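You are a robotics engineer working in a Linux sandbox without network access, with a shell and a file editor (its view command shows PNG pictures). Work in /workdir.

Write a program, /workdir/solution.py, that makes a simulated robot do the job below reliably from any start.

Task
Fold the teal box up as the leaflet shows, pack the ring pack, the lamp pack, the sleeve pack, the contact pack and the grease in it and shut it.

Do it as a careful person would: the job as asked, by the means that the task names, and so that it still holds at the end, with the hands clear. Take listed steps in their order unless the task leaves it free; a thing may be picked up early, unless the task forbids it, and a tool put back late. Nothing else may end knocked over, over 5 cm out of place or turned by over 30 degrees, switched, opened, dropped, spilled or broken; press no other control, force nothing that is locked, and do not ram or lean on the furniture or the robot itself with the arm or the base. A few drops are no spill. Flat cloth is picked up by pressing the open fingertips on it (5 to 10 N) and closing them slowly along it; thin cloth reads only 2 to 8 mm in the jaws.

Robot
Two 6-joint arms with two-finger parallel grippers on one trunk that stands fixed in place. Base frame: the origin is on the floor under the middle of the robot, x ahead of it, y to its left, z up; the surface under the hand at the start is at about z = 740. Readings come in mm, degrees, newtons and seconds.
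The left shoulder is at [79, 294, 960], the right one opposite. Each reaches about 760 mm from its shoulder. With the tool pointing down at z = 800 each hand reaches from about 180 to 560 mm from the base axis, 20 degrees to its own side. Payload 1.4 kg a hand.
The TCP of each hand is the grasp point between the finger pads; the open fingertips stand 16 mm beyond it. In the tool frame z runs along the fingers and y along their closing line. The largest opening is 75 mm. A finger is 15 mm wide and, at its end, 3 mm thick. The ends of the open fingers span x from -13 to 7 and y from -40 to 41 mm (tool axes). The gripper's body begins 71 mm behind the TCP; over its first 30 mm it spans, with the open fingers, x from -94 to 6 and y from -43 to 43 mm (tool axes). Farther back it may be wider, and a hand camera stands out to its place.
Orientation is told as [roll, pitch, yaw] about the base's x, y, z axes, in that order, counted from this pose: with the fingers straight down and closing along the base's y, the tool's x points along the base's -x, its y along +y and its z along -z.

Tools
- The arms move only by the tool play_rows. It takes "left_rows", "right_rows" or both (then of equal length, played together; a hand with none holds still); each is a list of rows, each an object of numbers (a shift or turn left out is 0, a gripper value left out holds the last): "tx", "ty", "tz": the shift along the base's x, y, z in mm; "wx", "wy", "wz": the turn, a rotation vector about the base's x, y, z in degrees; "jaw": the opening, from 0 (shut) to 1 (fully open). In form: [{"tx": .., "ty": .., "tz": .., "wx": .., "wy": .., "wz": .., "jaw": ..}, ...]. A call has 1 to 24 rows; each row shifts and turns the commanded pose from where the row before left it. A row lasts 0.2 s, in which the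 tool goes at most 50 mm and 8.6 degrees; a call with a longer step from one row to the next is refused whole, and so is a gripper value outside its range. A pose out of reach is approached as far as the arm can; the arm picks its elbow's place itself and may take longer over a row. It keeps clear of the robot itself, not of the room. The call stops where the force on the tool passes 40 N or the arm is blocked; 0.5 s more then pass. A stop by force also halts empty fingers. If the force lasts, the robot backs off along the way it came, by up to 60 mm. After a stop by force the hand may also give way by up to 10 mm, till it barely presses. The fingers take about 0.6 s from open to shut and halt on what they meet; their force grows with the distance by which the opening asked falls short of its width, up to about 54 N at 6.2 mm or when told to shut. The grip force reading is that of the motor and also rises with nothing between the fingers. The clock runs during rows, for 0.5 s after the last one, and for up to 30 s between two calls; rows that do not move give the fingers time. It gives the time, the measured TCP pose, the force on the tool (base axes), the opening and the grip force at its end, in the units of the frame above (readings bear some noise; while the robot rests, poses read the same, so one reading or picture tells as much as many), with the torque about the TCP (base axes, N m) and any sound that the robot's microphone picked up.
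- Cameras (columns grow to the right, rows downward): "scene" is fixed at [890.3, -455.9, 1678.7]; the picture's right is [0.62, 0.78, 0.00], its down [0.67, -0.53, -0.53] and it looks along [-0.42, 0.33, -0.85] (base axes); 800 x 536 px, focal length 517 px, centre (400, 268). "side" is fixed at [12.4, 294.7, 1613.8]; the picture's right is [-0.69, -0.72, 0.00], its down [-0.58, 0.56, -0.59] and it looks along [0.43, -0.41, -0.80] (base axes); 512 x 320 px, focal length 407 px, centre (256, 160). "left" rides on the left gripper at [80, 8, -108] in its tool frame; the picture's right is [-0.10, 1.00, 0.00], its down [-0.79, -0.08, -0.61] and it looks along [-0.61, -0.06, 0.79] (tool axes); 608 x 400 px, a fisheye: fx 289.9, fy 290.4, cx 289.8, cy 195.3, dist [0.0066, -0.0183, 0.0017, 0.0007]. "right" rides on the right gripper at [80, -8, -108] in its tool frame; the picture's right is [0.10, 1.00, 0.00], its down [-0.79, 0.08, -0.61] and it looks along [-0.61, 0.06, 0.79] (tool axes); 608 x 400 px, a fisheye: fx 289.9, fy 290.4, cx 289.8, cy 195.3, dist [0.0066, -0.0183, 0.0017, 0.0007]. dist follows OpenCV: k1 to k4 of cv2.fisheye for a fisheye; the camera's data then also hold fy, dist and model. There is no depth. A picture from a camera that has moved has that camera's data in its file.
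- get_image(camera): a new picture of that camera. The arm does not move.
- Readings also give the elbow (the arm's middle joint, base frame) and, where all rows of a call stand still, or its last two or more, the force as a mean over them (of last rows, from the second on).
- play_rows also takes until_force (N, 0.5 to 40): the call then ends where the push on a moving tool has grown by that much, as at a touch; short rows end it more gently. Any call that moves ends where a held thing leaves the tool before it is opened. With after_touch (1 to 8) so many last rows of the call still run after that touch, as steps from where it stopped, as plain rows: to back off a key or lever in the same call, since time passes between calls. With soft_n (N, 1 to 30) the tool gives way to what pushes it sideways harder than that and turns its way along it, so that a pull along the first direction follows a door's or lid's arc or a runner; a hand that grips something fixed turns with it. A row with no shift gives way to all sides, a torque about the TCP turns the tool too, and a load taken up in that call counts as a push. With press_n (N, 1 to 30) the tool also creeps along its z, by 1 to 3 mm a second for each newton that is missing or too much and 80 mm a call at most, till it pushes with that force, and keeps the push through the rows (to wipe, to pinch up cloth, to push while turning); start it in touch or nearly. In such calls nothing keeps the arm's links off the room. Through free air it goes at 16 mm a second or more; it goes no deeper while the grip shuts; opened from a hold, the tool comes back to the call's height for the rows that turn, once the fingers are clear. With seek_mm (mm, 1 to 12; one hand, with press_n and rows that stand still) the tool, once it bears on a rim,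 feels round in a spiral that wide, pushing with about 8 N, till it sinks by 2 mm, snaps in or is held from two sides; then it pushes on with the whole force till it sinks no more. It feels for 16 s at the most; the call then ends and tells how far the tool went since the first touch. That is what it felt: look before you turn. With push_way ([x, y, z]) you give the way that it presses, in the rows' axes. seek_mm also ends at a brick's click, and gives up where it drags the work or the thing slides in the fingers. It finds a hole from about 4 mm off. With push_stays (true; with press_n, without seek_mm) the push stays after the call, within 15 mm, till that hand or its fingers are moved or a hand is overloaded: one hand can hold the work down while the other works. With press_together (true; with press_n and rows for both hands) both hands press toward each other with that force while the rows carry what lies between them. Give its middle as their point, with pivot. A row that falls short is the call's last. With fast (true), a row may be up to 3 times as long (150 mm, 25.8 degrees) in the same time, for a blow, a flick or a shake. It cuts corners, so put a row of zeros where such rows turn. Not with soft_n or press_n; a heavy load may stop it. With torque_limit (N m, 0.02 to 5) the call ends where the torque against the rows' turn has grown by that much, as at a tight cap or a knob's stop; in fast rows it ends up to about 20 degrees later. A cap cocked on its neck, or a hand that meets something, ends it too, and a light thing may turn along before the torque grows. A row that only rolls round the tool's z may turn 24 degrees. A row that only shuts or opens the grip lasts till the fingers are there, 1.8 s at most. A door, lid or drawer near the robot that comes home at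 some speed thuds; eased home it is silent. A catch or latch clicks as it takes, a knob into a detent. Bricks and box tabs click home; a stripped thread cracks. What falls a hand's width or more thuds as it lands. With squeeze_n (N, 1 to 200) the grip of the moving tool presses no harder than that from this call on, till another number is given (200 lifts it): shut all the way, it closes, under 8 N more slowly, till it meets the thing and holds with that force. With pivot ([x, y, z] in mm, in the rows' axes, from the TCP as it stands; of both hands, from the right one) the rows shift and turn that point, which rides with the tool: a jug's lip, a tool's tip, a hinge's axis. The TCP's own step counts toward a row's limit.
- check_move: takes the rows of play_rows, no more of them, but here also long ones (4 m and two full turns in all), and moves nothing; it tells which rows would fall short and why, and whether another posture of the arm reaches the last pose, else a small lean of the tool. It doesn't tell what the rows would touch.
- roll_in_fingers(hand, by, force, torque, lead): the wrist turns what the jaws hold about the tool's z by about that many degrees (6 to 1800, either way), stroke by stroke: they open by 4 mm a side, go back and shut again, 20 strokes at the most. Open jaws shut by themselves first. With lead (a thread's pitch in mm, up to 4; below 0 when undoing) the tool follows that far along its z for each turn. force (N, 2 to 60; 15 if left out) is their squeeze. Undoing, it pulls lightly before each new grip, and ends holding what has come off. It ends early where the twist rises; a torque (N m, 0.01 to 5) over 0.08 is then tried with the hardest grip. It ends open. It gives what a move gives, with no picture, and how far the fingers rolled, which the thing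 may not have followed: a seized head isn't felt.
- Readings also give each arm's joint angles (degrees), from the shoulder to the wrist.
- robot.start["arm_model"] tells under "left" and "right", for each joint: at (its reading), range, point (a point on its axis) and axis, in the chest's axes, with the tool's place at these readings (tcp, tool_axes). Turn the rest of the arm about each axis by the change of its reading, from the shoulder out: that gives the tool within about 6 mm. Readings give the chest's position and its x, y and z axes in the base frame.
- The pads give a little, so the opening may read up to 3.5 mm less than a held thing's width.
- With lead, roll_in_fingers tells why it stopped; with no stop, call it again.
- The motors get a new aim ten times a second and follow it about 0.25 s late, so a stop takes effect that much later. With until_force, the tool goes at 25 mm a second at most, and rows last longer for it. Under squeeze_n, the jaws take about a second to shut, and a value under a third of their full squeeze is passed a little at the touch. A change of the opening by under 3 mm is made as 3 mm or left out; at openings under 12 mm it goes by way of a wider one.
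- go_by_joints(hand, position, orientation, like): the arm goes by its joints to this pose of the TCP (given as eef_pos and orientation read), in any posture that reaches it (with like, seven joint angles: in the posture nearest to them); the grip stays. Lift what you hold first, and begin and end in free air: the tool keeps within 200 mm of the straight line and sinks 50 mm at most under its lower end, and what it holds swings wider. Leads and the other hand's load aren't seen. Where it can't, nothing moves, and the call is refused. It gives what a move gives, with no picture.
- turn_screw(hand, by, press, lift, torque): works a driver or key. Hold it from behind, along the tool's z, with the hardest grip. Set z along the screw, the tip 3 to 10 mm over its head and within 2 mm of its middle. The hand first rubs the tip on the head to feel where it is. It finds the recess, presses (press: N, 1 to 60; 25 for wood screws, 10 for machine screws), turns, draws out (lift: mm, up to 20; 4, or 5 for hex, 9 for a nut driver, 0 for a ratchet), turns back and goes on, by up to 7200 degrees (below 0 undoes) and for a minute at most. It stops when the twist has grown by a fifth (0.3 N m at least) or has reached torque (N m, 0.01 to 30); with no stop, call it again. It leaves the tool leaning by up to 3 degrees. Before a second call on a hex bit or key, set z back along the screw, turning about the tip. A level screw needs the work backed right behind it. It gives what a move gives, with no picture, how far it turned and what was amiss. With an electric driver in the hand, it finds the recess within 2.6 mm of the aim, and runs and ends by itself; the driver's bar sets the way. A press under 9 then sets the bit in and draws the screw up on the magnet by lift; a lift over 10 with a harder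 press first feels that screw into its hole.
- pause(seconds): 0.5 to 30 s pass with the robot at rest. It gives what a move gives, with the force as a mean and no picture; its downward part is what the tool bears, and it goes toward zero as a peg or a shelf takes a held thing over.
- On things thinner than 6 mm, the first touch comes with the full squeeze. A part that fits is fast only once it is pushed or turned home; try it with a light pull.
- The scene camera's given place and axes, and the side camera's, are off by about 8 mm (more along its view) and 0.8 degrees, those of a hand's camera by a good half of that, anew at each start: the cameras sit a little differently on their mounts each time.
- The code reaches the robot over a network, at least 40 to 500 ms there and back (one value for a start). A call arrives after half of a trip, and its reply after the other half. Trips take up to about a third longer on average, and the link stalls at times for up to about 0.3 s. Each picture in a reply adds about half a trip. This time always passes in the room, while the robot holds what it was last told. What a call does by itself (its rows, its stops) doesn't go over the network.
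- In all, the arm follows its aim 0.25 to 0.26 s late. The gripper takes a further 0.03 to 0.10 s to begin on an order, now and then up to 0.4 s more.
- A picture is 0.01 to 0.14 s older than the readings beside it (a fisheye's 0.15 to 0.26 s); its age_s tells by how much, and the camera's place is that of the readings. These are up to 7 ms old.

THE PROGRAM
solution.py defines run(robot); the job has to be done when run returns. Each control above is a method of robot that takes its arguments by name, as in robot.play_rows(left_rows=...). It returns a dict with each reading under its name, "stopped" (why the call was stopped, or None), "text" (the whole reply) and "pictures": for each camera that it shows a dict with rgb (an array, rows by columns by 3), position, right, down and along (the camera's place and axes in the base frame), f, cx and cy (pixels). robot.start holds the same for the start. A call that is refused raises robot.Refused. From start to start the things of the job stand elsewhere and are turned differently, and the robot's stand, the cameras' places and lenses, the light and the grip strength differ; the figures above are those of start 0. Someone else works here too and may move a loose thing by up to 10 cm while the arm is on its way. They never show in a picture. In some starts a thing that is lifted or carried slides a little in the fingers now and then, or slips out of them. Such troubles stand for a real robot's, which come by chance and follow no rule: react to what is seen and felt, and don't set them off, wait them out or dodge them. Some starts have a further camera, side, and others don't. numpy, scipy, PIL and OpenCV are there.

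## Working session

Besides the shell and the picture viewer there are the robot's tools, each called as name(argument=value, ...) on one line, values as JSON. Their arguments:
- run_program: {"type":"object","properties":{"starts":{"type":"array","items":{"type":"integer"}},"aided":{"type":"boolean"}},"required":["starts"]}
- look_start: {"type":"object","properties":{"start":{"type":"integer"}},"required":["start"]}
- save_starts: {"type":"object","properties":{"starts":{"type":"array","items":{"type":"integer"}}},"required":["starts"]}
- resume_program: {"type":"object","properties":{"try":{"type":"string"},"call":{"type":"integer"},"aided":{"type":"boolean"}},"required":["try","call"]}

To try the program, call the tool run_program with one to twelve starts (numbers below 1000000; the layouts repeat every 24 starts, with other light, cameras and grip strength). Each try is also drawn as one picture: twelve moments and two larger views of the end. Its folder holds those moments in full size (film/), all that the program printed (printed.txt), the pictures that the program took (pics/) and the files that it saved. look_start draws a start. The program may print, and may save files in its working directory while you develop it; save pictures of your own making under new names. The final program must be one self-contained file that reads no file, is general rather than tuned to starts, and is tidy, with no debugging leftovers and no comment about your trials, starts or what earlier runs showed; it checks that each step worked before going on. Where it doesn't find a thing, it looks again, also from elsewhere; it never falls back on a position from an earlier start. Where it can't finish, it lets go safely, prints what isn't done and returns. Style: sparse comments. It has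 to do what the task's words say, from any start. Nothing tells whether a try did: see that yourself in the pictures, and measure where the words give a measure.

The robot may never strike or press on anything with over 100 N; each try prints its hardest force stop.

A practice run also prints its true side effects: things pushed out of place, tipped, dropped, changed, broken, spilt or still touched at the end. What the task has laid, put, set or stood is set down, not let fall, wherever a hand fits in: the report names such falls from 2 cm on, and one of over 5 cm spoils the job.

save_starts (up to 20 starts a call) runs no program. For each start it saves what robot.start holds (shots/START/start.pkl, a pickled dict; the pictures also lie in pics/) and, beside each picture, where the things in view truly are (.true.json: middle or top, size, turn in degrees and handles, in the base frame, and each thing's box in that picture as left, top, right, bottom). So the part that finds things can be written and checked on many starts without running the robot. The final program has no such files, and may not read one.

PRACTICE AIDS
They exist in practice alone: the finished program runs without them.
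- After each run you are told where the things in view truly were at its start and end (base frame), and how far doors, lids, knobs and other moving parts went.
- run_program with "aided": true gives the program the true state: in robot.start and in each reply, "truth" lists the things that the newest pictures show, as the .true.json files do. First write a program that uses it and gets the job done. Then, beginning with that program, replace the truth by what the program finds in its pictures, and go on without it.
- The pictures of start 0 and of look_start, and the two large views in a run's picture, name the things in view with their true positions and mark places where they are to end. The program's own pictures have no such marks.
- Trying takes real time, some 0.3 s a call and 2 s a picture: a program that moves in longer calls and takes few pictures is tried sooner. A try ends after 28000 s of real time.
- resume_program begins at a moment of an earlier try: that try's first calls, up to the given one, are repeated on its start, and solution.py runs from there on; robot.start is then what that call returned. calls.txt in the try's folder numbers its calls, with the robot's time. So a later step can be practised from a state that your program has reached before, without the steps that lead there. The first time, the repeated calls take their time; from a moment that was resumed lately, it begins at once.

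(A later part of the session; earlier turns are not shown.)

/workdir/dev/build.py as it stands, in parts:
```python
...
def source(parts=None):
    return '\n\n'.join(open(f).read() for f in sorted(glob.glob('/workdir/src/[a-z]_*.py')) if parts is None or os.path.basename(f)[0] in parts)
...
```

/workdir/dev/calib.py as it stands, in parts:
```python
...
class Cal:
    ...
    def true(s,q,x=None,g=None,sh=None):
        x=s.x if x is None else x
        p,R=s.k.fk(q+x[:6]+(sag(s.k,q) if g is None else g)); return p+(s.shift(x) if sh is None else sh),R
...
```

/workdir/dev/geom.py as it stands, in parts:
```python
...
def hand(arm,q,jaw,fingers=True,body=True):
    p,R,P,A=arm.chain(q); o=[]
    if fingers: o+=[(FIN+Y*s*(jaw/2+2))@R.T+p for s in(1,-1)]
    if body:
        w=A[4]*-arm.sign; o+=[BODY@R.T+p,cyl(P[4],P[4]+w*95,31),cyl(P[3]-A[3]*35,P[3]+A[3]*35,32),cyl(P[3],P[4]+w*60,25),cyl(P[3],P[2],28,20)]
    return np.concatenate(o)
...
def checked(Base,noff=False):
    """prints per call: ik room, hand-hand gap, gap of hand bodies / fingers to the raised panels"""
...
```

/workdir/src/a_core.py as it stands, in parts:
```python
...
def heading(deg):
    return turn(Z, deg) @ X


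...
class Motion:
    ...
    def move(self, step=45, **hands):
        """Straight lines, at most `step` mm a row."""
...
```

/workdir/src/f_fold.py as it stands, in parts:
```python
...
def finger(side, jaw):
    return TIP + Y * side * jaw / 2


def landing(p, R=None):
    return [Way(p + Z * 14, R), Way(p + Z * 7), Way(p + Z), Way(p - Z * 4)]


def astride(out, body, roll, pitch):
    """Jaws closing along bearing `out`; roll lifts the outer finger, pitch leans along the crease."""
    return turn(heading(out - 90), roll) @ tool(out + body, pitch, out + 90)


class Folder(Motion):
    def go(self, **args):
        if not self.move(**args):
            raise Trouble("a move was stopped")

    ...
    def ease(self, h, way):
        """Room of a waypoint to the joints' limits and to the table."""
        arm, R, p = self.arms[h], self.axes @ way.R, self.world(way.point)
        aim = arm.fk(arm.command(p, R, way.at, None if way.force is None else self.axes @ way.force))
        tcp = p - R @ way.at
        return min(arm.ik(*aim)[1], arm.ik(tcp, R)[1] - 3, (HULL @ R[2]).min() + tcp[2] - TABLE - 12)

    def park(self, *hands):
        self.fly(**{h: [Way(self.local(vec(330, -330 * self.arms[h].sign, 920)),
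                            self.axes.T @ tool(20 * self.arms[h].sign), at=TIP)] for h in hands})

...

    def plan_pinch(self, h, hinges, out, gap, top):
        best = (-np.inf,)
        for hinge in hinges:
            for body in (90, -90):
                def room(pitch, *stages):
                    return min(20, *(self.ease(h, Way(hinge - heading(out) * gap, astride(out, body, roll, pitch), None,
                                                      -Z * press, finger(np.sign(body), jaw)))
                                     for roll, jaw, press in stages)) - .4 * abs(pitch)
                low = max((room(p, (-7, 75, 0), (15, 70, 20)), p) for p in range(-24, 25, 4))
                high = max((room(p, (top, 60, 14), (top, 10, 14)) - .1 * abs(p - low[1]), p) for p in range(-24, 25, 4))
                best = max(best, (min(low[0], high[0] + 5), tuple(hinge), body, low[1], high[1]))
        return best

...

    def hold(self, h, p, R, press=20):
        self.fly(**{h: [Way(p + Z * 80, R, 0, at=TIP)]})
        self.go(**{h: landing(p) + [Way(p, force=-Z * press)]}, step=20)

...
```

View /workdir/start0/pics/000_scene.png

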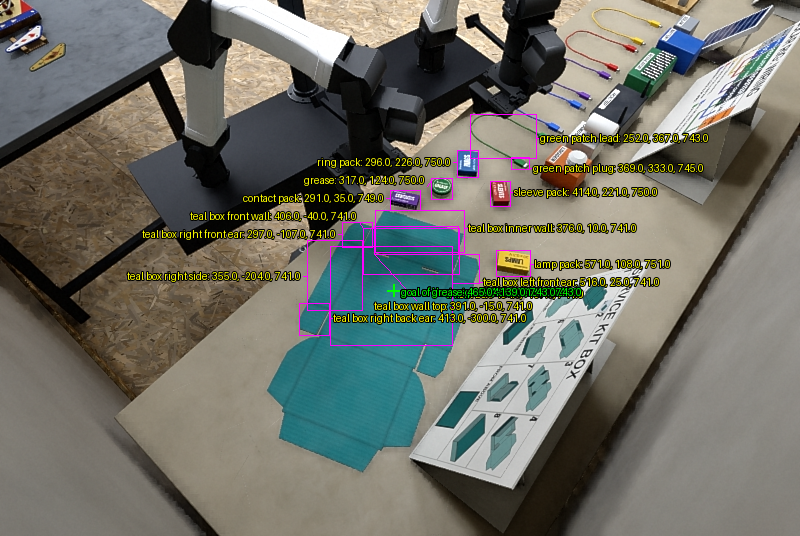

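```bash
cd /workdir; ls view | head -80; ls runs | tail -20; cat dev/geom.py; cat dev/brief.py; cat dev/mont.py
```

```text
a.png
b.png
m0.png
m1.png
019_start8
020_start8
020_start80
021_start56
021_start80
022_start80
023_start56
024_start104
024_start56
024_start80
025_start104
025_start56
025_start80
026_start104
026_start80
027_start80
028_start104
029_start104
029_start56
029_start80
"""offline clearance check: fake robot + point models"""
import numpy as np, build
from scipy.spatial import cKDTree
ns={}; exec(build.source('a'),ns); Arm=ns['Arm']; turn=ns['turn']; X,Y,Z=np.eye(3); from flat import OUT
from scipy.spatial.transform import Rotation as Rot
def boxpts(lo,hi,d=10):
    g=np.stack(np.meshgrid(*[np.linspace(a,b,max(2,int((b-a)/d)+2)) for a,b in zip(lo,hi)]),-1).reshape(-1,3)
    return g[((g==lo)|(g==hi)).any(1)]
def cyl(a,b,r,d=12):
    u=(b-a)/np.linalg.norm(b-a); v=np.cross(u,[.3,.5,.81]); v/=np.linalg.norm(v); w=np.cross(u,v); t=np.linspace(0,2*np.pi,int(6.3*r/d)+3)
    ring=np.outer(np.cos(t),v)+np.outer(np.sin(t),w)
    return np.concatenate([c+ring*r for c in np.linspace(a,b,int(np.linalg.norm(b-a)/d)+2)]+[c+ring*r/2 for c in (a,b)])
FIN=np.array([(x,0,z) for z in np.linspace(16,-71,16) for x in np.linspace(-6-(16-z)*.6,6,int(3+(16-z)/10))])
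BODY=np.concatenate([boxpts((-94,-43,-101),(6,43,-71)),cyl(np.array([-44,0,-101.]),np.array([-44,0,-200.]),31),boxpts((60,-26,-130),(102,26,-90)),cyl(np.array([-15,0,-140.]),np.array([80,0,-112.]),8)])
def hand(arm,q,jaw,fingers=True,body=True):
    p,R,P,A=arm.chain(q); o=[]
    if fingers: o+=[(FIN+Y*s*(jaw/2+2))@R.T+p for s in(1,-1)]
    if body:
        w=A[4]*-arm.sign; o+=[BODY@R.T+p,cyl(P[4],P[4]+w*95,31),cyl(P[3]-A[3]*35,P[3]+A[3]*35,32),cyl(P[3],P[4]+w*60,25),cyl(P[3],P[2],28,20)]
    return np.concatenate(o)
PAN={ # parent, hinge point, outward, polygon
'base':(None,None,None,[(-100,-85),(100,-85),(100,85),(-100,85)]),
'F':('base',(0,-86.8),(0,-1),[(-102,-87),(102,-87),(102,-139),(-102,-139)]),'T':('F',(0,-139.7),(0,-1),[(-98,-140),(98,-140),(98,-146),(-98,-146)]),
'I':('T',(0,-146.5),(0,-1),[(-98,-147),(98,-147),(96,-199),(-96,-199)]),'B':('base',(0,86.4),(0,1),[(-102,87),(102,87),(102,139),(-102,139)]),
'Lid':('B',(0,139.2),(0,1),[(-97,140),(97,140),(97,303),(-97,303)]),'Flap':('Lid',(0,303),(0,1),[(-92,303),(92,303),(81,350),(-81,350)])}
for n,s in(('R',1),('L',-1)):
    PAN[n]=('base',(101.5*s,0),(s,0),[(101.5*s,-84),(155*s,-84),(155*s,84),(101.5*s,84)])
    PAN[n+'w']=('Lid',(97.1*s,0),(s,0),[(97*s,146),(122*s,162),(143*s,198),(143*s,281),(97*s,297)])
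    for e,t in(('Fe',-1),('Be',1)): PAN[n+e]=(n,(0,83*t),(0,t),[(105*s,83*t),(105*s,143.5*t),(143*s,143.5*t),(153.5*s,123*t),(153.5*s,83*t)])
def fill(poly):
    import cv2; P=np.array(poly,np.float32); g=np.stack(np.meshgrid(np.arange(P[:,0].min(),P[:,0].max(),6),np.arange(P[:,1].min(),P[:,1].max(),6)),-1).reshape(-1,2)
    g=[p for p in g if cv2.pointPolygonTest(P,tuple(map(float,p)),False)>0]+[p for a,b in zip(P,np.roll(P,1,0)) for p in np.linspace(a,b,int(np.linalg.norm(a-b)/4)+2)]
    return np.c_[np.array(g),np.full(len(g),1.5)]
PTS={n:fill(v[3]) for n,v in PAN.items()}
def panels(ang):
    out={}
    for n in PAN:
        P=PTS[n]; m=n
        while PAN[m][0]:
            par,h,u,_=PAN[m]; h=np.array([*h,1.5]); P=(P-h)@turn(np.cross([*u,0],Z),ang.get(m,0)).T+h; m=par
        out[n]=P
    return out
class Fake:
    def __init__(s):
        s.arms={h:Arm(h) for h in('left','right')}; s.pose={'left':(np.array([330,200,980.]),ns['tool'](0)),'right':(np.array([320,-200,970.]),ns['tool'](0))}; s.jaw={h:75 for h in s.arms}; s.t=0; s.start=s.reply(); s.trace=[]
    def reply(s):
        r=dict(stopped=None,text='',time=s.t)
        for h,(p,R) in s.pose.items(): r.update({h+'_eef_pos':p,h+'_orientation':Rot.from_matrix(R@ns['tool'](0).T).as_euler('xyz',degrees=True),h+'_opening':s.jaw[h],h+'_finger_force':0,h+'_ft_force':np.zeros(3)})
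        return r
    def pause(s,seconds): s.t+=seconds; s.trace=[]; return s.reply()
    def play_rows(s,**k):
        s.trace=[]; n=len(k.get('left_rows') or k.get('right_rows')); s.t+=n*.2+.9
        for i in range(n):
            for h in s.arms:
                if h+'_rows' in k:
                    r=k[h+'_rows'][i]; v=np.array([r.get(a,0) for a in('tx','ty','tz','wx','wy','wz')],float); p,R=s.pose[h]
                    assert np.linalg.norm(v[:3])<=50 and np.linalg.norm(v[3:])<=8.6,v
                    s.pose[h]=p+v[:3],ns['rotvec'](v[3:])@R; s.jaw[h]=r.get('jaw',s.jaw[h]/75)*75
            s.trace.append((dict(s.pose),dict(s.jaw)))
        return s.reply()
def checked(Base,noff=False):
    """prints per call: ik room, hand-hand gap, gap of hand bodies / fingers to the raised panels"""
    class G(Base):
        ang={}; tag=''; quiet=False
        def __init__(s): super().__init__(Fake()); s.ang={}; s.worst=[999]*3
        def resolve(s,h,w):
            if noff: w=type(w)(w.point,w.R,w.jaw,None,w.at)
            return super().resolve(h,w)
        def call(s,name,**a):
            if name=='get_image': return {}
            r=super().call(name,**a); tr=s.robot.trace; hs=[h for h in s.arms if h+'_rows' in a]
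            if not tr: return r
            room=gap=bb=999; who=''; P=panels(s.ang); names=[n for n in P if P[n][:,2].max()>8]
            for pose,jaw in tr[::-2]:
                ik={h:s.arms[h].ik(*pose[h]) for h in s.arms}; room=min([room]+[ik[h][1] for h in hs])
                C={h:hand(s.arms[h],ik[h][0],jaw[h]) for h in ik}; gap=min(gap,cKDTree(C['left']).query(C['right'],distance_upper_bound=150)[0].min())
                for h in hs:
                    B=s.local(hand(s.arms[h],ik[h][0],jaw[h],False)); t=cKDTree(B)
                    for n,d in [('table',B[:,2].min())]+[(n,t.query(P[n])[0].min()) for n in names]:
                        if d<bb: bb,who=d,h[0]+n
            s.worst=[min(a,b) for a,b in zip(s.worst,(room,gap,bb))]
            fn=[f.function for f in __import__('inspect').stack()[1:6] if f.function not in('play','move','fly','call')][:1]
            if not s.quiet or room<8 or gap<25 or bb<15: print(f"{fn[0]} {s.tag} t={s.robot.t:.0f} room {room:.0f} gap {gap:.0f} body {bb:.0f} {who}")
            s.tag=''; return r
        def true_frame(s): pass
        def put(s,x,y,yaw): s.origin=np.array([x,y,740.]); s.axes=turn(Z,yaw)
    return G
import sys,re
for f in sys.argv[1:]:
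    print(f[5:-8],end='')
    for l in open(f):
        if ' l[' in l or not l.startswith('#'):
            if not l.startswith('#'): print('\n'+l.strip(),end='')
            continue
        m=re.search(r' o(\d+/\d+)',l); a=re.findall(r' ([A-Za-z]+=-?\d+)',l); F=re.search(r'F\[-?\d+ -?\d+ (-?\d+)\]',l); b=re.search(r'\| (\S+)',l)
        if 'stopped' in l or 'reach' in l: print(' !!',l[:150],end='')
        if ' pinch ' in l: print(' ',l.split()[0],b.group(1),end=':')
        elif m and int(F.group(1))>6: print(f" N{F.group(1)} {m.group(1)}{' '+a[0] if a else ''},",end='')
        elif a: print(' ->',*a,end='')
    print()
import sys,glob,os
from PIL import Image,ImageDraw
# usage: mont.py out cols width files...
out,cols,w=sys.argv[1],int(sys.argv[2]),int(sys.argv[3]); fs=sys.argv[4:]
h=int(w*0.665); rows=(len(fs)+cols-1)//cols
M=Image.new('RGB',(cols*w,rows*h))
for k,f in enumerate(fs):
    crop=None
    if '@' in f: f,c=f.split('@'); crop=tuple(map(int,c.split(',')))
    im=Image.open(f).convert('RGB')
    if crop: im=im.crop(crop)
    s=min(w/im.width,h/im.height); im=im.resize((int(im.width*s),int(im.height*s)),Image.LANCZOS)
    ImageDraw.Draw(im).text((3,3),f.split('/')[-3]+' '+os.path.basename(f)[:-4] if f.count('/')>1 else f,fill='yellow',stroke_width=1,stroke_fill='black')
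    M.paste(im,((k%cols)*w,(k//cols)*h))
M.save('/workdir/view/'+out+'.png')
```

```bash
cd /workdir; cat dev/top.py; cat dev/util.py; cat dev/flat.py; cat dev/calib.py; cat dev/rig2.py
```

```text
from util import *; import sys
ims=[]
for st in map(int,sys.argv[1:]):
    s=start(st); S=0.5
    GX,GY=np.meshgrid(np.arange(1100,0,-1/S),np.arange(600,-800,-1/S),indexing='ij')
    X=np.stack([GX,GY,np.full_like(GX,741)],-1); p=s['pictures']['scene']; uv=proj(p,X).astype(np.float32)
    im=cv2.remap(p['rgb'],uv[...,0],uv[...,1],cv2.INTER_LINEAR)
    px=lambda x,y:(int((600-y)*S),int((1100-x)*S))
    for y in (300,-300):
        cv2.circle(im,px(60,y),int(490*S),(255,255,0),1); cv2.circle(im,px(60,y),4,(255,0,0),-1)
    for x in range(0,1100,100):
        for y in range(-800,700,100): cv2.circle(im,px(x,y),1,(255,0,0),-1)
    cv2.putText(im,str(st),(5,20),0,.7,(255,255,0),2); ims.append(im)
cv2.imwrite('/workdir/view/a.png',np.vstack([np.hstack(ims[i:i+2]) for i in range(0,len(ims),2)])[:,:,::-1])
import os,json,pickle,numpy as np,cv2
def truth(i):
    T={}
    for f in os.listdir(f'/workdir/shots/{i}/pics'):
        if f.endswith('true.json'):
            for t in json.load(open(f'/workdir/shots/{i}/pics/'+f))['things']: T[t['name']]=t
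    return T
def start(i): return pickle.load(open(f'/workdir/shots/{i}/start.pkl','rb'))
def loadpic(path):
    p=json.load(open(path[:-4]+'.json'))
    for k in ('position','right','down','along','dist'):
        if k in p: p[k]=np.array(p[k])
    p['rgb']=cv2.imread(path)[:,:,::-1].copy()
    return p
def proj(p,X):
    R=np.array([p['right'],p['down'],p['along']]); c=(X-p['position'])@R.T
    if p.get('model')=='fisheye':
        r=np.hypot(c[...,0],c[...,1])+1e-9; t=np.arctan2(r,c[...,2]); k=p['dist']; t2=t*t
        d=t*(1+t2*(k[0]+t2*(k[1]+t2*(k[2]+t2*k[3]))))
        return np.stack([p['cx']+p['f']*d*c[...,0]/r,p['cy']+p['fy']*d*c[...,1]/r],-1)
    return np.stack([p['cx']+p['f']*c[...,0]/c[...,2],p['cy']+p.get('fy',p['f'])*c[...,1]/c[...,2]],-1)
def Rz(a):
    a=np.radians(a); return np.array([[np.cos(a),-np.sin(a),0],[np.sin(a),np.cos(a),0],[0,0,1]])
from util import *; from kin import *
from scipy.optimize import least_squares
from scipy import ndimage as ni
half=[(0,-198.5),(39,-198.5),(41,-201.5),(72,-201.5),(74,-198.5),(96,-198.5),(98.5,-146.5),(98.5,-140),(102,-140),(102,-84),(105,-84),(105,-143.5),(143,-143.5),(153.5,-123),(153.5,-84),(155,-84),(155,84),(153.5,84),(153.5,123),(143,143.5),(105,143.5),(105,84),(102,84),(102,140),(98,140),(98,146),(110,151),(122,162),(133,178),(143,198),(143,281),(98,297),(98,304),(92,304),(81,350),(0,350)]
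OUT=np.array(half[1:-1]+[(-x,y) for x,y in half[-2:0:-1]],float)
def sdf(poly=OUT):
    S=4; m=np.zeros((900*S,700*S),np.uint8); cv2.fillPoly(m,[np.round((poly+[350,370])*S*16).astype(np.int32)],1,shift=4)
    d=(cv2.distanceTransform(1-m,cv2.DIST_L2,0)-cv2.distanceTransform(m,cv2.DIST_L2,0)).astype(float)/S; d=cv2.GaussianBlur(d,(0,0),1.5)
    return lambda P: ni.map_coordinates(d,[(P[:,1]+370)*S,(P[:,0]+350)*S],order=1,mode='nearest')
D=sdf()
def rays(p,uv):
    x=(uv[:,0]-p['cx'])/p['f']; y=(uv[:,1]-p['cy'])/p.get('fy',p['f'])
    if p.get('model')=='fisheye':
        d=np.hypot(x,y)+1e-9; t=d.copy(); k=p['dist']
        for _ in range(6): t2=t*t; t=d/(1+t2*(k[0]+t2*(k[1]+t2*(k[2]+t2*k[3]))))
        return np.stack([np.sin(t)*x/d,np.sin(t)*y/d,np.cos(t)],1)
    v=np.stack([x,y,np.ones_like(x)],1); return v/np.linalg.norm(v,axis=1)[:,None]
def edgepts(p):
    f=cv2.GaussianBlur(p['rgb'].astype(np.float32),(0,0),0.8); s=f.mean(-1)
    t=((f[...,1]+f[...,2])/2-f[...,0])/(s+12)
    hue=(f[...,1]-f[...,2])/(s+12)
    m=((t>0.25)&(np.abs(hue)<0.3)&(s>25)).astype(np.uint8)
    n,l,st,_=cv2.connectedComponentsWithStats(m); m=np.isin(l,[i for i in range(1,n) if st[i,4]>0.15*st[1:,4].max()]).astype(np.uint8)
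    pts=np.concatenate([c[:,0] for c in cv2.findContours(m,cv2.RETR_LIST,cv2.CHAIN_APPROX_NONE)[0]]).astype(float)
    g=cv2.GaussianBlur(m.astype(np.float32),(0,0),1.5); gy,gx=np.gradient(g)
    S=lambda a,P: ni.map_coordinates(a,[P[...,1],P[...,0]],order=1,mode='nearest')
    nrm=-np.stack([S(gx,pts),S(gy,pts)],1); nrm/=np.linalg.norm(nrm,axis=1)[:,None]+1e-9
    ks=np.arange(-4,4.1,0.5); prof=S(f[...,0],pts[:,None]+nrm[:,None]*ks[:,None])
    ok=(prof[:,-1]>prof[:,0]+25)&(prof[:,-1]>75)&(S(t,pts+4*nrm)<0.1)
    w=np.clip((prof-prof[:,:1])/(prof[:,-1:]-prof[:,:1]+1e-6),0,1); off=4-np.trapezoid(w,ks,axis=1)
    return (pts+nrm*off[:,None])[ok]
def fit(p,c,B,z=741.5):
    uv=edgepts(p); v=rays(p,uv)@np.array([p['right'],p['down'],p['along']])
    def res(x,sc=1):
        d=v@rv(x[3:]).T; o=p['position']+x[:3]; k=(z-o[2])/d[:,2]; P=(o+d*k[:,None]-c)@B
        return np.r_[D(P)/np.abs(k)*p['f'],x[:3]/15,x[3:]/4]
    x=np.zeros(6)
    for fs in (10,3,1): x=least_squares(res,x,loss='cauchy',f_scale=fs).x
    q=dict(p); q['position']=p['position']+x[:3]
    for k in('right','down','along'): q[k]=rv(x[3:])@p[k]
    return q,x,np.median(np.abs(res(x))),len(uv)
def rect(p,c,B,S=2,z=742):
    GX,GY=np.meshgrid(np.arange(-180,180,1/S),np.arange(-220,370,1/S))
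    X=np.stack([GX,GY,np.zeros_like(GX)],-1)@B.T+[c[0],c[1],z]; uv=proj(p,X).astype(np.float32)
    im=cv2.remap(p['rgb'],uv[...,0],uv[...,1],cv2.INTER_CUBIC)
    for a,b in zip(OUT,np.roll(OUT,1,0)):
        for t in np.arange(0,1,4/np.linalg.norm(a-b)): cv2.circle(im,tuple(np.round((a+(b-a)*t+[180,220])*S).astype(int)),0,(255,0,0),-1)
    return im
if __name__=='__main__':
    np.set_printoptions(precision=1,suppress=True,linewidth=200)
    ims=[]
    for st in (8,7):
        b=truth(st)['teal box']; c=np.array(b['centre'],float); B=Rz(b['yaw'])
        for n in ('000','002','005'):
            p=loadpic(f'/workdir/runs/004_start{st}/pics/{n}_right.png'); q,x,e,N=fit(p,c,B)
            tip=np.array([80,8,-124.])
            print(st,n,x,round(e,2),N,'tip err',x[:3]+(rv(x[3:])-np.eye(3))@tip)
            if n in('002','005') and st==7 or (st==8 and n=='005'): ims.append(rect(q,c,B))
    cv2.imwrite('/workdir/view/a.png',np.hstack(ims)[:,:,::-1])
    for st in range(24):
        b=truth(st)['teal box']; c=np.array(b['centre'],float); B=Rz(b['yaw']); s=start(st)
        p=s['pictures']['right']; q,x,e,N=fit(p,c,B); q2,x2,e2,N2=fit(s['pictures']['scene'],c,B)
        print(st,x,round(e,2),N,'tip err',x[:3]+(rv(x[3:])-np.eye(3))@tip,'| scene',x2,round(e2,2),N2)
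from flat import *
CR=lambda p: np.array([p['right'],p['down'],p['along']]).T
SOFT=np.array([0,.07,.08,.4,.45,0])
SG=np.array([.4,.7,.7,3.5,1.2,2.5, 3,3,3, 4,3,4,.35,.35,.35])
def sag(k,q):
    p,R,P,A=k.fk(q,True); com=[(P[1]+P[2])/2,(P[2]+P[3])/2,P[4],p+R@[-44,0,-110]]; m=[1.2,1.0,.5,1.0]; first=[1,2,3,5]
    return SOFT*np.array([sum(A[j]@np.cross(cm-P[j],[0,0,-9.81e-3*mm]) for cm,mm,f in zip(com,m,first) if f>=j) for j in range(6)])
class Cal:
    def __init__(s,k,q0): s.k=k; s.q0=np.array([0,20,90,70,90,0.]); s.x=np.zeros(15); s.views=[]
    def shift(s,x): return x[6:9]+s.k.fk(s.q0)[0]-s.k.fk(s.q0+np.r_[0,0,0,x[3:6]])[0]
    def true(s,q,x=None,g=None,sh=None):
        x=s.x if x is None else x
        p,R=s.k.fk(q+x[:6]+(sag(s.k,q) if g is None else g)); return p+(s.shift(x) if sh is None else sh),R
    def joints(s,p,R,q):
        qq,e=s.k.ik(p-s.shift(s.x),R,q+s.x[:6]); qq=qq-s.x[:6]; return qq-sag(s.k,qq),e
    def add(s,pic,pose,q,c,B):
        q,_=s.k.ik(*pose,q)
        s.views.append(dict(q=q,g=sag(s.k,q),pm=pose[1].T@(pic['position']-pose[0]),Rm=pose[1].T@CR(pic),v=rays(pic,edgepts(pic)[::3]),c=c,B=B))
    def cam(s,d,x,sh=None):
        p,R=s.true(d['q'],x,d['g'],sh); return p+R@(d['pm']+x[9:12]),R@rv(x[12:])@d['Rm']
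    def solve(s):
        def res(x,fs):
            r=[]; sh=s.shift(x)
            for d in s.views:
                o,R=s.cam(d,x,sh); u=d['v']@R.T; k=(741.5-o[2])/np.minimum(u[:,2],-0.05); r.append(D((o+u*k[:,None]-d['c'])@d['B'])/np.abs(k)*290)
            r=np.concatenate(r); s.err=np.median(np.abs(r))
            return np.r_[.25*np.sign(r)*fs*np.sqrt(np.log1p((r/fs)**2)),x/SG]
        for fs in (12,3,1): s.x=least_squares(res,s.x,args=(fs,),x_scale=SG,max_nfev=12).x
if __name__=='__main__':
    np.set_printoptions(precision=1,suppress=True,linewidth=200)
    K={h:Kin(m) for h,m in start(0)['arm_model'].items()}
    for (st,h),Ds in pickle.load(open('cal.pkl','rb')).items():
        log,pics=pickle.load(open(f'/workdir/runs/005_start{st}/log.pkl','rb')); pics=[p for p in pics if p['cam']==h]
        C=Cal(K[h],np.array(log[0][h+'_joint angles'])[IDX])
        for p,d in zip(pics,Ds): C.add(p,p['pose'][h],p['q'][h],d['c'],d['B'])
        V=C.views
        for n in (3,14):
            C.views=V[:n]; C.solve(); E=[]
            for v,d in zip(V,Ds):
                o,R=C.cam(v,C.x); E.append(o+R@[0,-17,147]-d['true']['position']-CR(d['true'])@[0,-17,147])
            print(st,h,n,C.x,round(C.err,2),np.sqrt(np.mean(np.square(E),0)))
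from rig import *
from calib import Cal
KP=np.array([80,80,80,10,10,10.])
TIP=np.array([0,0,16.])
def ori(az,tilt=0,tdir=0):
    """tool whose body side (-x) points to azimuth az; fingers tipped by tilt toward azimuth tdir"""
    return Rz(tdir)@rv([0,-tilt,0])@Rz(az-tdir)@R0
class Rig2(Rig):
    def __init__(s,robot):
        super().__init__(robot); s.want={}; s.cal={h:Cal(s.K[h],None) for h in H}; s.c,s.B=s.box()
        s.cf=f'/workdir/dev/cache/cal{s.no}.pkl'; s.known=os.path.exists(s.cf)
        if s.known:
            for h,x in pickle.load(open(s.cf,'rb')).items(): s.cal[h].x=x
    def look(s,h,solve=True):
        p=s.pic(h); s.cal[h].add(p,s.pose(h),s.q(h),s.c,s.B)
        if solve: s.cal[h].solve(); print('cal',h,s.cal[h].x,s.cal[h].err)
    def calibrate(s):
        if s.known: return
        c=s.c
        for dl,dr,tl,rl in (([-120,170,130],[-140,-120,130],10,0),([-60,130,90],[-60,-150,90],25,55),([-90,150,90],[-150,-130,110],0,-50)):
            pl=c+dl; pr=c+dr
            v=pl[:2]-SH['left']; pl[:2]=SH['left']+v*min(1,(460+3.5*tl)/np.linalg.norm(v))
            s.go('',left=[(pl,lean('left',pl,tl,-rl),0),(None,)],right=[(pr,lean('right',pr,tl,rl),0),(None,)])
            for h in H: s.look(h,False)
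        for h in H: s.cal[h].solve(); print('cal',h,s.cal[h].x,s.cal[h].err)
        os.makedirs('/workdir/dev/cache',exist_ok=True); pickle.dump({h:s.cal[h].x for h in H},open(s.cf,'wb'))
    def tip(s,h,cmd=False):
        q,_=s.K[h].ik(*(s.cmd[h] if cmd else s.pose(h)),s.q(h)); p,R=s.cal[h].true(q); return s.B.T@(p+R@TIP-s.c),s.B.T@R
    def W(s,h,tip,R,F=None,at=None):
        Rw=s.B@R; q,e=s.cal[h].joints(s.c+s.B@np.array(tip,float)-Rw@TIP,Rw,s.q(h))
        if e>1: print('!! reach',h,tip,round(e),q)
        if F is not None:
            p,Rq,P,A=s.K[h].fk(q,True); pt=p+Rq@TIP+(0 if at is None else s.B@(np.array(at)-tip))
            q=q+np.degrees(np.cross(A,(pt-P)/1000)@(s.B@np.array(F,float))/KP)
        return s.K[h].fk(q)
    def mv(s,tag,left=None,right=None,**kw):
        A={}
        for h,way in (('left',left),('right',right)):
            if not way: continue
            R=s.tip(h,True)[1]; A[h]=[]
            for w in way:
                if len(w)>1 and w[1] is not None: R=w[1]
                A[h].append(((None,None) if w[0] is None else s.W(h,w[0],R,*w[3:]))+tuple(w[2:3])); s.want[h]=w[0] if w[0] is not None else s.want[h]
        return s.go(tag,**A,**kw)
    def say(s,tag,hands,r):
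        ex=[l for l in r['text'].split('\n') if not re.match(r'(time|left_|right_|chest|left joints|right joints|stopped|taken)',l)]
        o=f"#{s.n} {tag} t={s.last['time']:.0f} {r.get('stopped') or ''} {ex or ''}"
        for h in hands:
            t=s.tip(h)[0]; o+=f" {h[0]}{t} e{t-s.want.get(h,0)} F{(s.B.T@s.last[h+'_ft_force']).round().astype(int)} o{s.last[h+'_opening']:.0f}/{s.last[h+'_finger_force']:.0f} y{np.degrees(np.arcsin(s.tip(h)[1][2,1])):.0f}"
        b=s.T['teal box']; o+=f" | {(s.B.T@(b['centre']-s.c)).round().astype(int)} {(b['yaw']-np.degrees(np.arctan2(s.B[1,0],s.B[0,0]))+180)%360-180:.0f} t{b['tilt']} "
        print(o+' '.join(f"{SHORT.get(n[9:],n[9:])}={s.T[n]['now']:.0f}" for n in sorted(s.seen) if abs(s.T[n].get('now',0))>0.6),flush=True)
```

```bash
cd /workdir; python3 - <<'E'
import json
d=json.load(open('shots/8/pics/000_scene.true.json'))
print(type(d))
L=d if isinstance(d,list) else d.get('things',d)
for t in L:
    print({k:v for k,v in t.items() if k not in('box',)}) if ('inner' in t['name'] or 'pack' in t['name'] or t['name']=='teal box') else None
E
ls runs/029_start80; head -c 1500 runs/029_start80/out.txt
```

```text
<class 'dict'>
{'name': 'teal box', 'centre': [505.0, 21.0, 741.0], 'size': [203.0, 173.0, 3.0], 'yaw': 161.0, 'tilt': 0, 'foot_top_z': [740.0, 743.0]}
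{'name': 'ring pack', 'centre': [612.0, 309.0, 750.0], 'size': [66.0, 48.0, 20.0], 'yaw': -54.0, 'tilt': 0, 'foot_top_z': [740.0, 760.0]}
{'name': 'lamp pack', 'centre': [536.0, 373.0, 751.0], 'size': [66.0, 40.0, 22.0], 'yaw': -38.0, 'tilt': 0, 'foot_top_z': [740.0, 762.0]}
{'name': 'sleeve pack', 'centre': [393.0, 244.0, 750.0], 'size': [60.0, 36.0, 20.0], 'yaw': -137.0, 'tilt': 0, 'foot_top_z': [740.0, 760.0]}
{'name': 'contact pack', 'centre': [462.0, 310.0, 749.0], 'size': [64.0, 32.0, 18.0], 'yaw': 155.0, 'tilt': 0, 'foot_top_z': [740.0, 758.0]}
calls.txt
film
film.png
log.pkl
out.txt
pics
printed.txt
solution.py
#1 drag t=2 l[72 -170 54] e[2 0 1] F[3 0 2] o0/42 r[-49 128 58] e[1 -2 5] F[-4 -4 0] o0/42 | 505,21,161 
#2 go t=8 l[16 105 3] e[2 -1 -70] F[-3 1 -1] o0/42 r[-32 422 4] e[-1 -4 -69] F[-6 0 -1] o0/42 | 450,-188,149 
#3 go t=9 l[16 106 67] e[2 0 -6] F[0 -1 -2] o0/42 r[-31 424 70] e[-1 -1 -3] F[1 0 0] o0/42 | 450,-188,149 
#4 drag t=10 l[72 -169 50] e[2 1 -3] F[-7 0 0] o0/42 r[-50 131 54] e[0 1 1] F[5 3 0] o0/43 | 450,-188,149 
#5 go t=14 l[77 -152 68] e[0 -3 -5] F[0 0 -2] o0/42 r[-51 148 73] e[-1 0 0] F[0 0 -1] o0/42 | 445,-193,148 
#6 park t=17 l[370 -383 178] e[-5 -1 -2] F[-5 -2 1] o0/42 | 445,-193,148 
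(90, 12, 0)
#7 pinch t=20 r[-166 56 82] e[-2 1 2] F[1 0 -1] o75/0 | 445,-193,148 
#8 go t=22 r[-151 55 1] e[-8 0 1] F[-9 -3 3] o75/2 | 443,-192,148 
#9 go t=29 r[-82 60 -2] e[-6 5 -5] F[-1 -2 22] o66/6 | 443,-192,148 
#10 go t=31 r[-82 59 -2] e[-6 4 -5] F[-5 0 20] o63/11 | 443,-192,148 L=14
#11 go t=33 r[-83 58 1] e[-7 3 -2] F[-4 0 14] o62/4 | 443,-192,148 L=28
#12 go t=34 r[-79 56 -3] e[-2 1 -6] F[-4 2 13] o46/0 | 441,-191,148 L=8
#13 go t=36 r[-77 55 -3] e[0 0 -6] F[-4 -3 8] o42/0 | 440,-190,148 
#14 go t=40 r[-76 57 90] e[0 2 -3] F[-2 -2 -2] o75/0 | 438,-188,148 
(90, 8, 0)
#15 pinch t=41 r[-164 55 81] e[0 0 1] F[9 5 -1] o75/0 | 438,-188,148 
#16 go t=44 r[-154 54 1] e[-11 -1 1] F[-5 -1 3] o75/1 | 438,-188,148 
#17 go t=47 r[-86 58 -2] e[-7 3 -5] F[-1 -1 20] o64/5 | 439,-188,148 
#18 go t=48 r[-86 57 -2] e[-7 3 -5] F[-7 -2 20] o60/5 | 438,-188,148 L=21
#19 go t=50 r[-86 57 
```

```bash
cd /workdir; python3 dev/brief.py runs/029_start*/out.txt | sed 's/ t=[0-9]*//g' | cut -c1-260; cd dev; python3 top.py 8 0 5 7
```

```text
029_start104
(90, 16, 0)  #5 447,-192,149: -> N22 71/7, N19 55/0, N14 52/0, N15 49/0, N12 49/0, ->
(90, 12, 0)  #13 447,-191,148: -> N21 68/6, N19 66/12, N12 49/0, N13 48/0, N10 44/0, ->
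(90, 12, 0)  #21 443,-188,148: N20 67/12, N18 66/8, N15 47/0, N15 42/0, N11 38/0, ->
(90, 12, 0)  #28 440,-187,148: N22 66/9, N16 62/5, N15 55/7, N13 52/5, N14 46/12, -> L=18
(90, 4, 0)  #35 429,-181,148: N20 67/10, N20 63/7, N16 56/8, N13 48/11, N14 48/9, N16 48/9, -> L=28
(-90, 0, -8)  #43 418,-173,147: -> N24 72/6, N22 71/6, N20 55/0, N16 52/0, N12 48/0, ->
(-90, 0, -8)  #51 420,-176,147: -> N23 72/8, N21 69/11, N21 65/7, N15 59/6, N12 48/0, ->
(-90, 0, -8)  #59 425,-181,146: N16 68/14, !! #61 go stopped in row 4 (right hand): the force on the tool passed its limit at 40 N (the readings are from after the stop); the commanded pose  -> R=18
029_start56
(90, 12, 0)  #7 444,-191,149: -> N22 65/13, N20 65/8, N16 48/0, N14 44/0, N8 40/0, ->
(90, 12, 0)  #15 438,-187,149: -> N19 64/6, N18 61/8, N12 49/11, N12 43/0, N10 40/0, ->
(90, 0, 0)  #23 417,-175,149: N24 68/14, N21 67/8, N19 60/7, N15 48/0, N11 41/0, ->
(90, 0, 0)  #30 407,-169,149: N20 67/11, N20 63/8, N15 57/5, N12 48/13, N12 47/12, -> L=21
(90, 0, -4)  #37 398,-163,149: N21 68/10, N21 62/6, N18 56/6, N12 47/9, N12 47/7, N17 45/9, -> L=33
(-90, 0, -8)  #45 388,-154,148: -> N23 74/12, N22 73/8, N20 54/0, N17 54/0, N13 50/0, ->
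(-90, 0, -8)  #53 390,-156,148: -> N24 73/11, N22 73/7, N20 57/0, N16 53/0, N14 49/0, ->
(-90, 0, -8)  #61 395,-162,147: -> N23 73/11, N24 72/7, N18 56/0, N16 53/0, N13 50/0, ->
029_start80
(90, 12, 0)  #7 445,-193,148: -> N22 66/6, N20 63/11, N14 62/4, N13 46/0, N8 42/0, ->
(90, 8, 0)  #15 438,-188,148: -> N20 64/5, N20 60/5, N14 57/4, N14 49/10, N12 49/9, -> L=18
(90, 4, 0)  #23 425,-180,148: N21 66/4, N22 60/9, N18 56/6, N14 50/0, N12 47/11, -> L=26
(90, 0, 0)  #30 417,-175,148: N21 64/10, N22 60/5, N18 53/7, N14 49/4, N10 45/5, N17 41/9, -> L=38
(90, 0, 0)  #38 406,-167,148: N21 60/2, N22 43/0, N19 40/0, N18 36/0, N13 30/0, N14 8/6, -> LBe=-1 LFe=-1 L=70
(-90, 0, -8)  #46 405,-166,148: -> N22 71/10, N21 71/6, N22 51/0, N17 51/0, N12 47/0, ->
(-90, 0, -8)  #54 406,-167,148: -> N24 73/8, N22 72/4, !! #58 go stopped in row 3 (right hand): the force on the tool passed its limit at 40 N (the readings are from after the stop); the commanded pose  -> R=4
```

View /workdir/view/a.png

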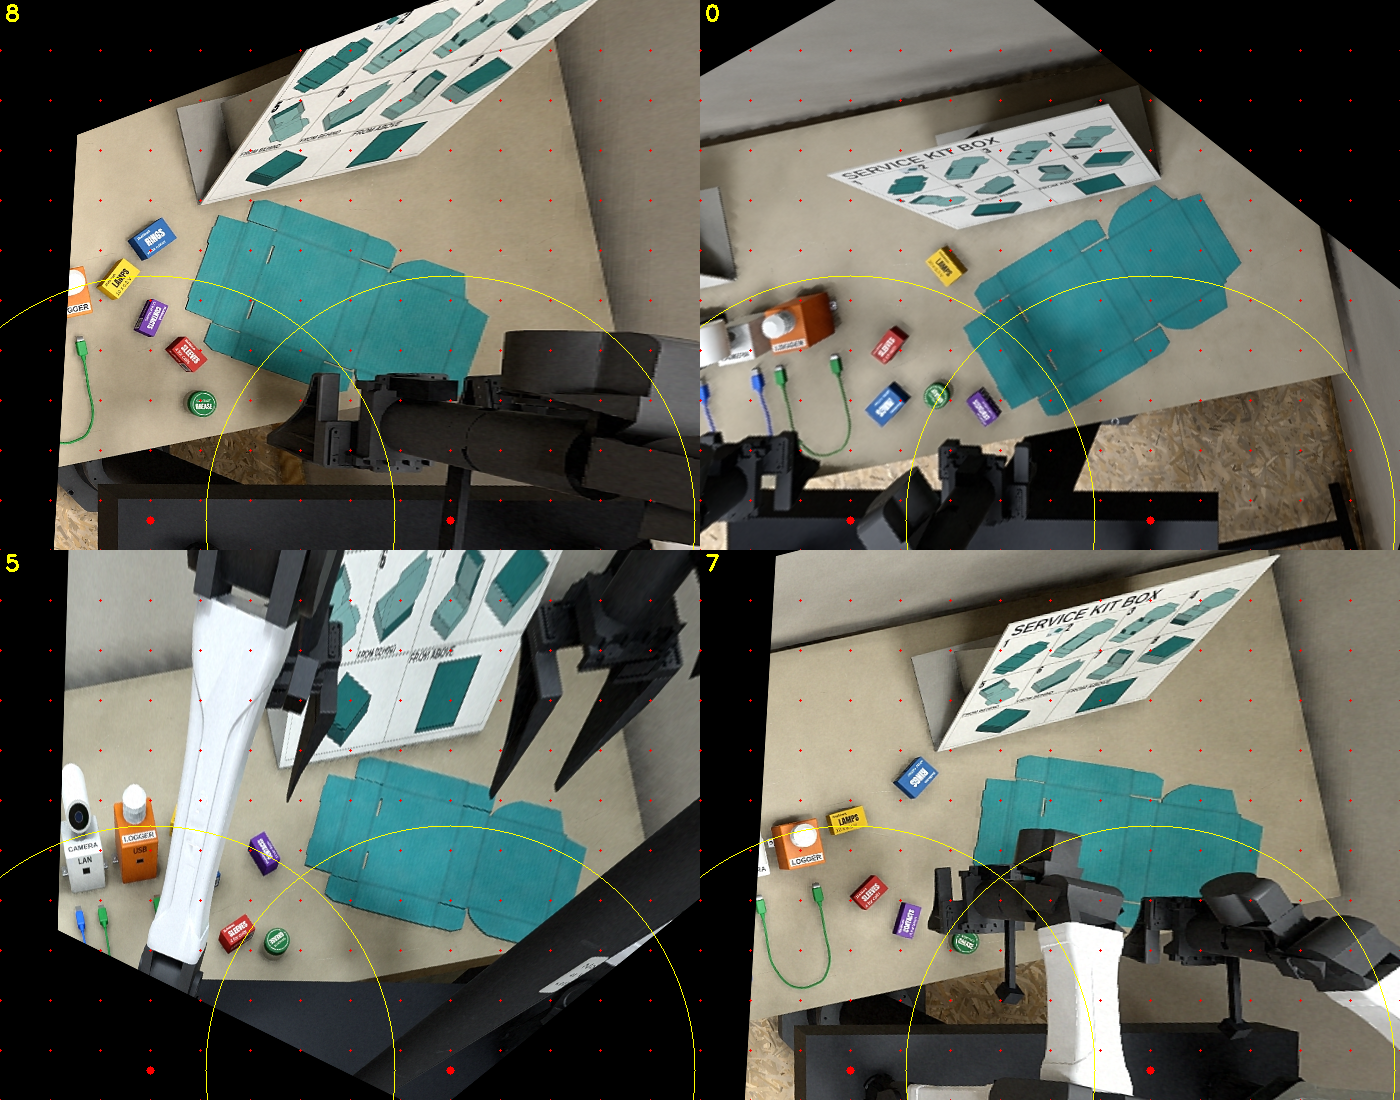

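```bash
cd /workdir
python3 - <<'E'
s=open('src/f_fold.py').read()
a=s.index('    def plan_pinch'); b=s.index('    def hold')
new='''    def plan_crease(self, h, hinges, out, first):
        """The place along the crease, the hand's turn and its lean that leave the arm most room."""
        best = (-np.inf,)
        for hinge in hinges:
            for body in (90, -90):
                def room(pitch, *stages):
                    return min(15, *(self.ease(h, Way(hinge - heading(out) * gap, astride(out, body, roll, pitch), None,
                                                      -Z * press, finger(np.sign(body), jaw)))
                                     for roll, gap, jaw, press in stages)) - .4 * abs(pitch)
                low = max((room(p, (first, 12, 75, 0), (15, 25, 70, 18)), p) for p in range(-24, 25, 4))
                high = max((min(room(p, (top, 20, 55, 11), (top, 0, 3, 3)), 0) - .1 * abs(p - low[1]) + (top - 58) * .6, p, top)
                           for p in range(-16, 17, 4) for top in (58, 50, 42))
                best = max(best, (low[0] + high[0], tuple(hinge), body, low[1], high[1], high[2]))
        return best

    def crease(self, h, hinges, out, length, overhang=False):
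        """One pass of folding a flap with one hand. True once the flap has been laid right over.

        One fingertip holds the panel down while the other takes the edge up. A flap that
        already stands steep enough is closed on instead, and turned by its faces."""
        first = -15 if overhang else -8
        _, hinge, body, low, high, top = self.plan_crease(h, hinges, out, first)
        u, side = heading(out), np.sign(body)

        def R(roll):
            return astride(out, body, roll, np.interp(roll, (15, top), (low, high)))

        def way(roll, span, jaw, press):
            return Way(pin, R(roll), jaw, -(Z + u * self.push) * press, finger(side, span))

        p = hinge + u * (length + 9) - Z * (9 if overhang else 1.5)
        self.fly(**{h: [Way(p + Z * 85, R(first), 75, at=finger(-side, 75))]})
        down = [Way(p + Z * 14), Way(p)] if overhang else landing(p)
        self.go(**{h: down + [Way(p - u * k, force=-Z * 3 * (not overhang) - u * 2) for k in (0, 6, 12, 17)]})
        pin = self.tip(h, finger(side, 75)) * [1, 1, 0] + Z * 3
        start = first if overhang else -4
        self.go(**{h: [way(start, 75, 75, 6), way(start, 75, 75, self.N)]}, step=25)
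        self.go(**{h: [way(start, 72, 0, self.N)] * 5}, squeeze_n=self.S)
        span = self.read[h + "_opening"]
        if span > 45:
            rolls = np.linspace(start, top, self.rows)[1:]
            self.move(**{h: [way(a, np.interp(a, (start, top), (span, span - 14)), 0, np.interp(a, (15, top), (self.N, 11)))
                             for a in rolls]})
            self.go(**{h: [way(top, w, 75, 3) for w in np.linspace(self.read[h + "_opening"], 75, 4)[1:]]
                       + [Way(pin + Z * 25), Way(pin + Z * 70, R(20))]})
            return False
        pin = self.tip(h) * [1, 1, 0] + Z * 3
        self.go(**{h: [way(0, 0, 0, 3)] * 5}, squeeze_n=30)
        pin = self.tip(h) * [1, 1, 0] + Z * 3
        self.go(**{h: [way(a, 0, 0, 4) for a in np.linspace(0, top + 4, 10)[1:]]})
        self.go(**{h: [way(a, 0, 0, 2) for a in np.linspace(top, 0, 9)] + [Way(pin, jaw=30), Way(), Way(pin + Z * 90)]})
        return True

'''
open('src/f_fold.py','w').write(s[:a]+new+s[b:])
E
cat > dev/t.py <<'E'
import build,geom,time
exec(build.source('af')); np.set_printoptions(precision=1,suppress=True)
G=geom.checked(Folder)
for e0 in (210,275,300):
  for y in (-120,-190):
    print('== e0',e0,y)
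    g=G(); g.quiet=True; g.N=18; g.S=9; g.push=.05; g.rows=10
    x=e0-.21*y+122; g.put(x,y,192); g.park('left','right')
    H=[vec(101.5,v,1.5) for v in(-55,-28)]; print(g.plan_crease('left',H,0,-15)); g.crease('left',H,0,53.5,True); g.park('left')
    g.ang={'R':79,'RFe':0}; g.put(x+10,y,192)
    H=[vec(-101.5,v,1.5) for v in(0,28,55)]; print(g.plan_crease('right',H,180,-8)); g.crease('right',H,180,53.5)
E
cd dev; time python3 t.py 2>&1 | sed 's/np.float64//g'
```

```text
== e0 210 -120
((-14.078401634055904), ((101.5), (-55.0), (1.5)), 90, 0, 12, 50)
crease  t=5 room -6 gap 95 body 167 ltable
go  t=7 room -6 gap 86 body 81 ltable
go  t=9 room -1 gap 89 body 24 ltable
go  t=11 room -0 gap 103 body 25 ltable
go  t=13 room 4 gap 107 body 89 ltable
go  t=16 room 8 gap 102 body 11 ltable
go  t=19 room 4 gap 102 body 35 ltable
((11.334267889175067), ((-101.5), (55.0), (1.5)), -90, 0, 0, 58)
crease  t=26 room 6 gap 999 body 179 rtable
go  t=37 room -5 gap 999 body -9 rtable
go  t=40 room -3 gap 999 body 20 rtable
== e0 210 -190
((-28.58725719886504), ((101.5), (-55.0), (1.5)), 90, 8, 16, 42)
crease  t=5 room -1 gap 55 body 167 ltable
go  t=8 room -1 gap 48 body 82 ltable
go  t=10 room 3 gap 48 body 17 ltable
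go  t=12 room 3 gap 76 body 17 ltable
go  t=14 room 6 gap 85 body 87 ltable
go  t=20 room 6 gap 82 body 45 ltable
((11.502944431780605), ((-101.5), (0.0), (1.5)), -90, 0, 0, 58)
crease  t=27 room 6 gap 999 body 179 rtable
go  t=38 room -4 gap 999 body -8 rtable
go  t=41 room -2 gap 999 body 20 rtable
== e0 275 -120
((-8.150309338135969), ((101.5), (-55.0), (1.5)), 90, 8, 16, 42)
((-20.31376035641489), ((-101.5), (55.0), (1.5)), -90, 0, 0, 58)
crease  t=26 room -5 gap 999 body 170 rtable
go  t=28 room -3 gap 999 body 75 rtable
go  t=36 room 6 gap 999 body -10 rtable
== e0 275 -190
((-40.75491348001329), ((101.5), (-55.0), (1.5)), 90, 24, 16, 42)
go  t=10 room 22 gap 72 body 14 ltable
go  t=12 room 22 gap 103 body 14 ltable
((-20.341908625855694), ((-101.5), (55.0), (1.5)), 90, 0, 0, 58)
crease  t=26 room -5 gap 999 body 170 rtable
go  t=29 room -3 gap 999 body 75 rtable
go  t=37 room 6 gap 999 body -9 rtable
== e0 300 -120
((-18.363609389543154), ((101.5), (-55.0), (1.5)), 90, 12, 16, 42)
((-32.53560573328326), ((-101.5), (55.0), (1.5)), -90, 0, 0, 58)
crease  t=26 room -4 gap 999 body 166 rtable
go  t=28 room -3 gap 999 body 73 rtable
go  t=36 room 6 gap 999 body -10 rtable
go  t=40 room 9 gap 999 body 1 rRBe
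== e0 300 -190
((-56.72332215184132), ((101.5), (-55.0), (1.5)), 90, 24, 16, 42)
go  t=10 room 30 gap 67 body 13 ltable
go  t=12 room 30 gap 95 body 13 ltable
go  t=16 room 2 gap 149 body 23 ltable
((-32.48626360148279), ((-101.5), (55.0), (1.5)), 90, 0, 0, 58)
crease  t=26 room -4 gap 999 body 166 rtable
go  t=29 room -3 gap 999 body 73 rtable
go  t=37 room 6 gap 999 body -10 rtable
go  t=41 room 9 gap 999 body 3 rR
real	0m18.236s
user	0m17.387s
sys	0m0.375s
```

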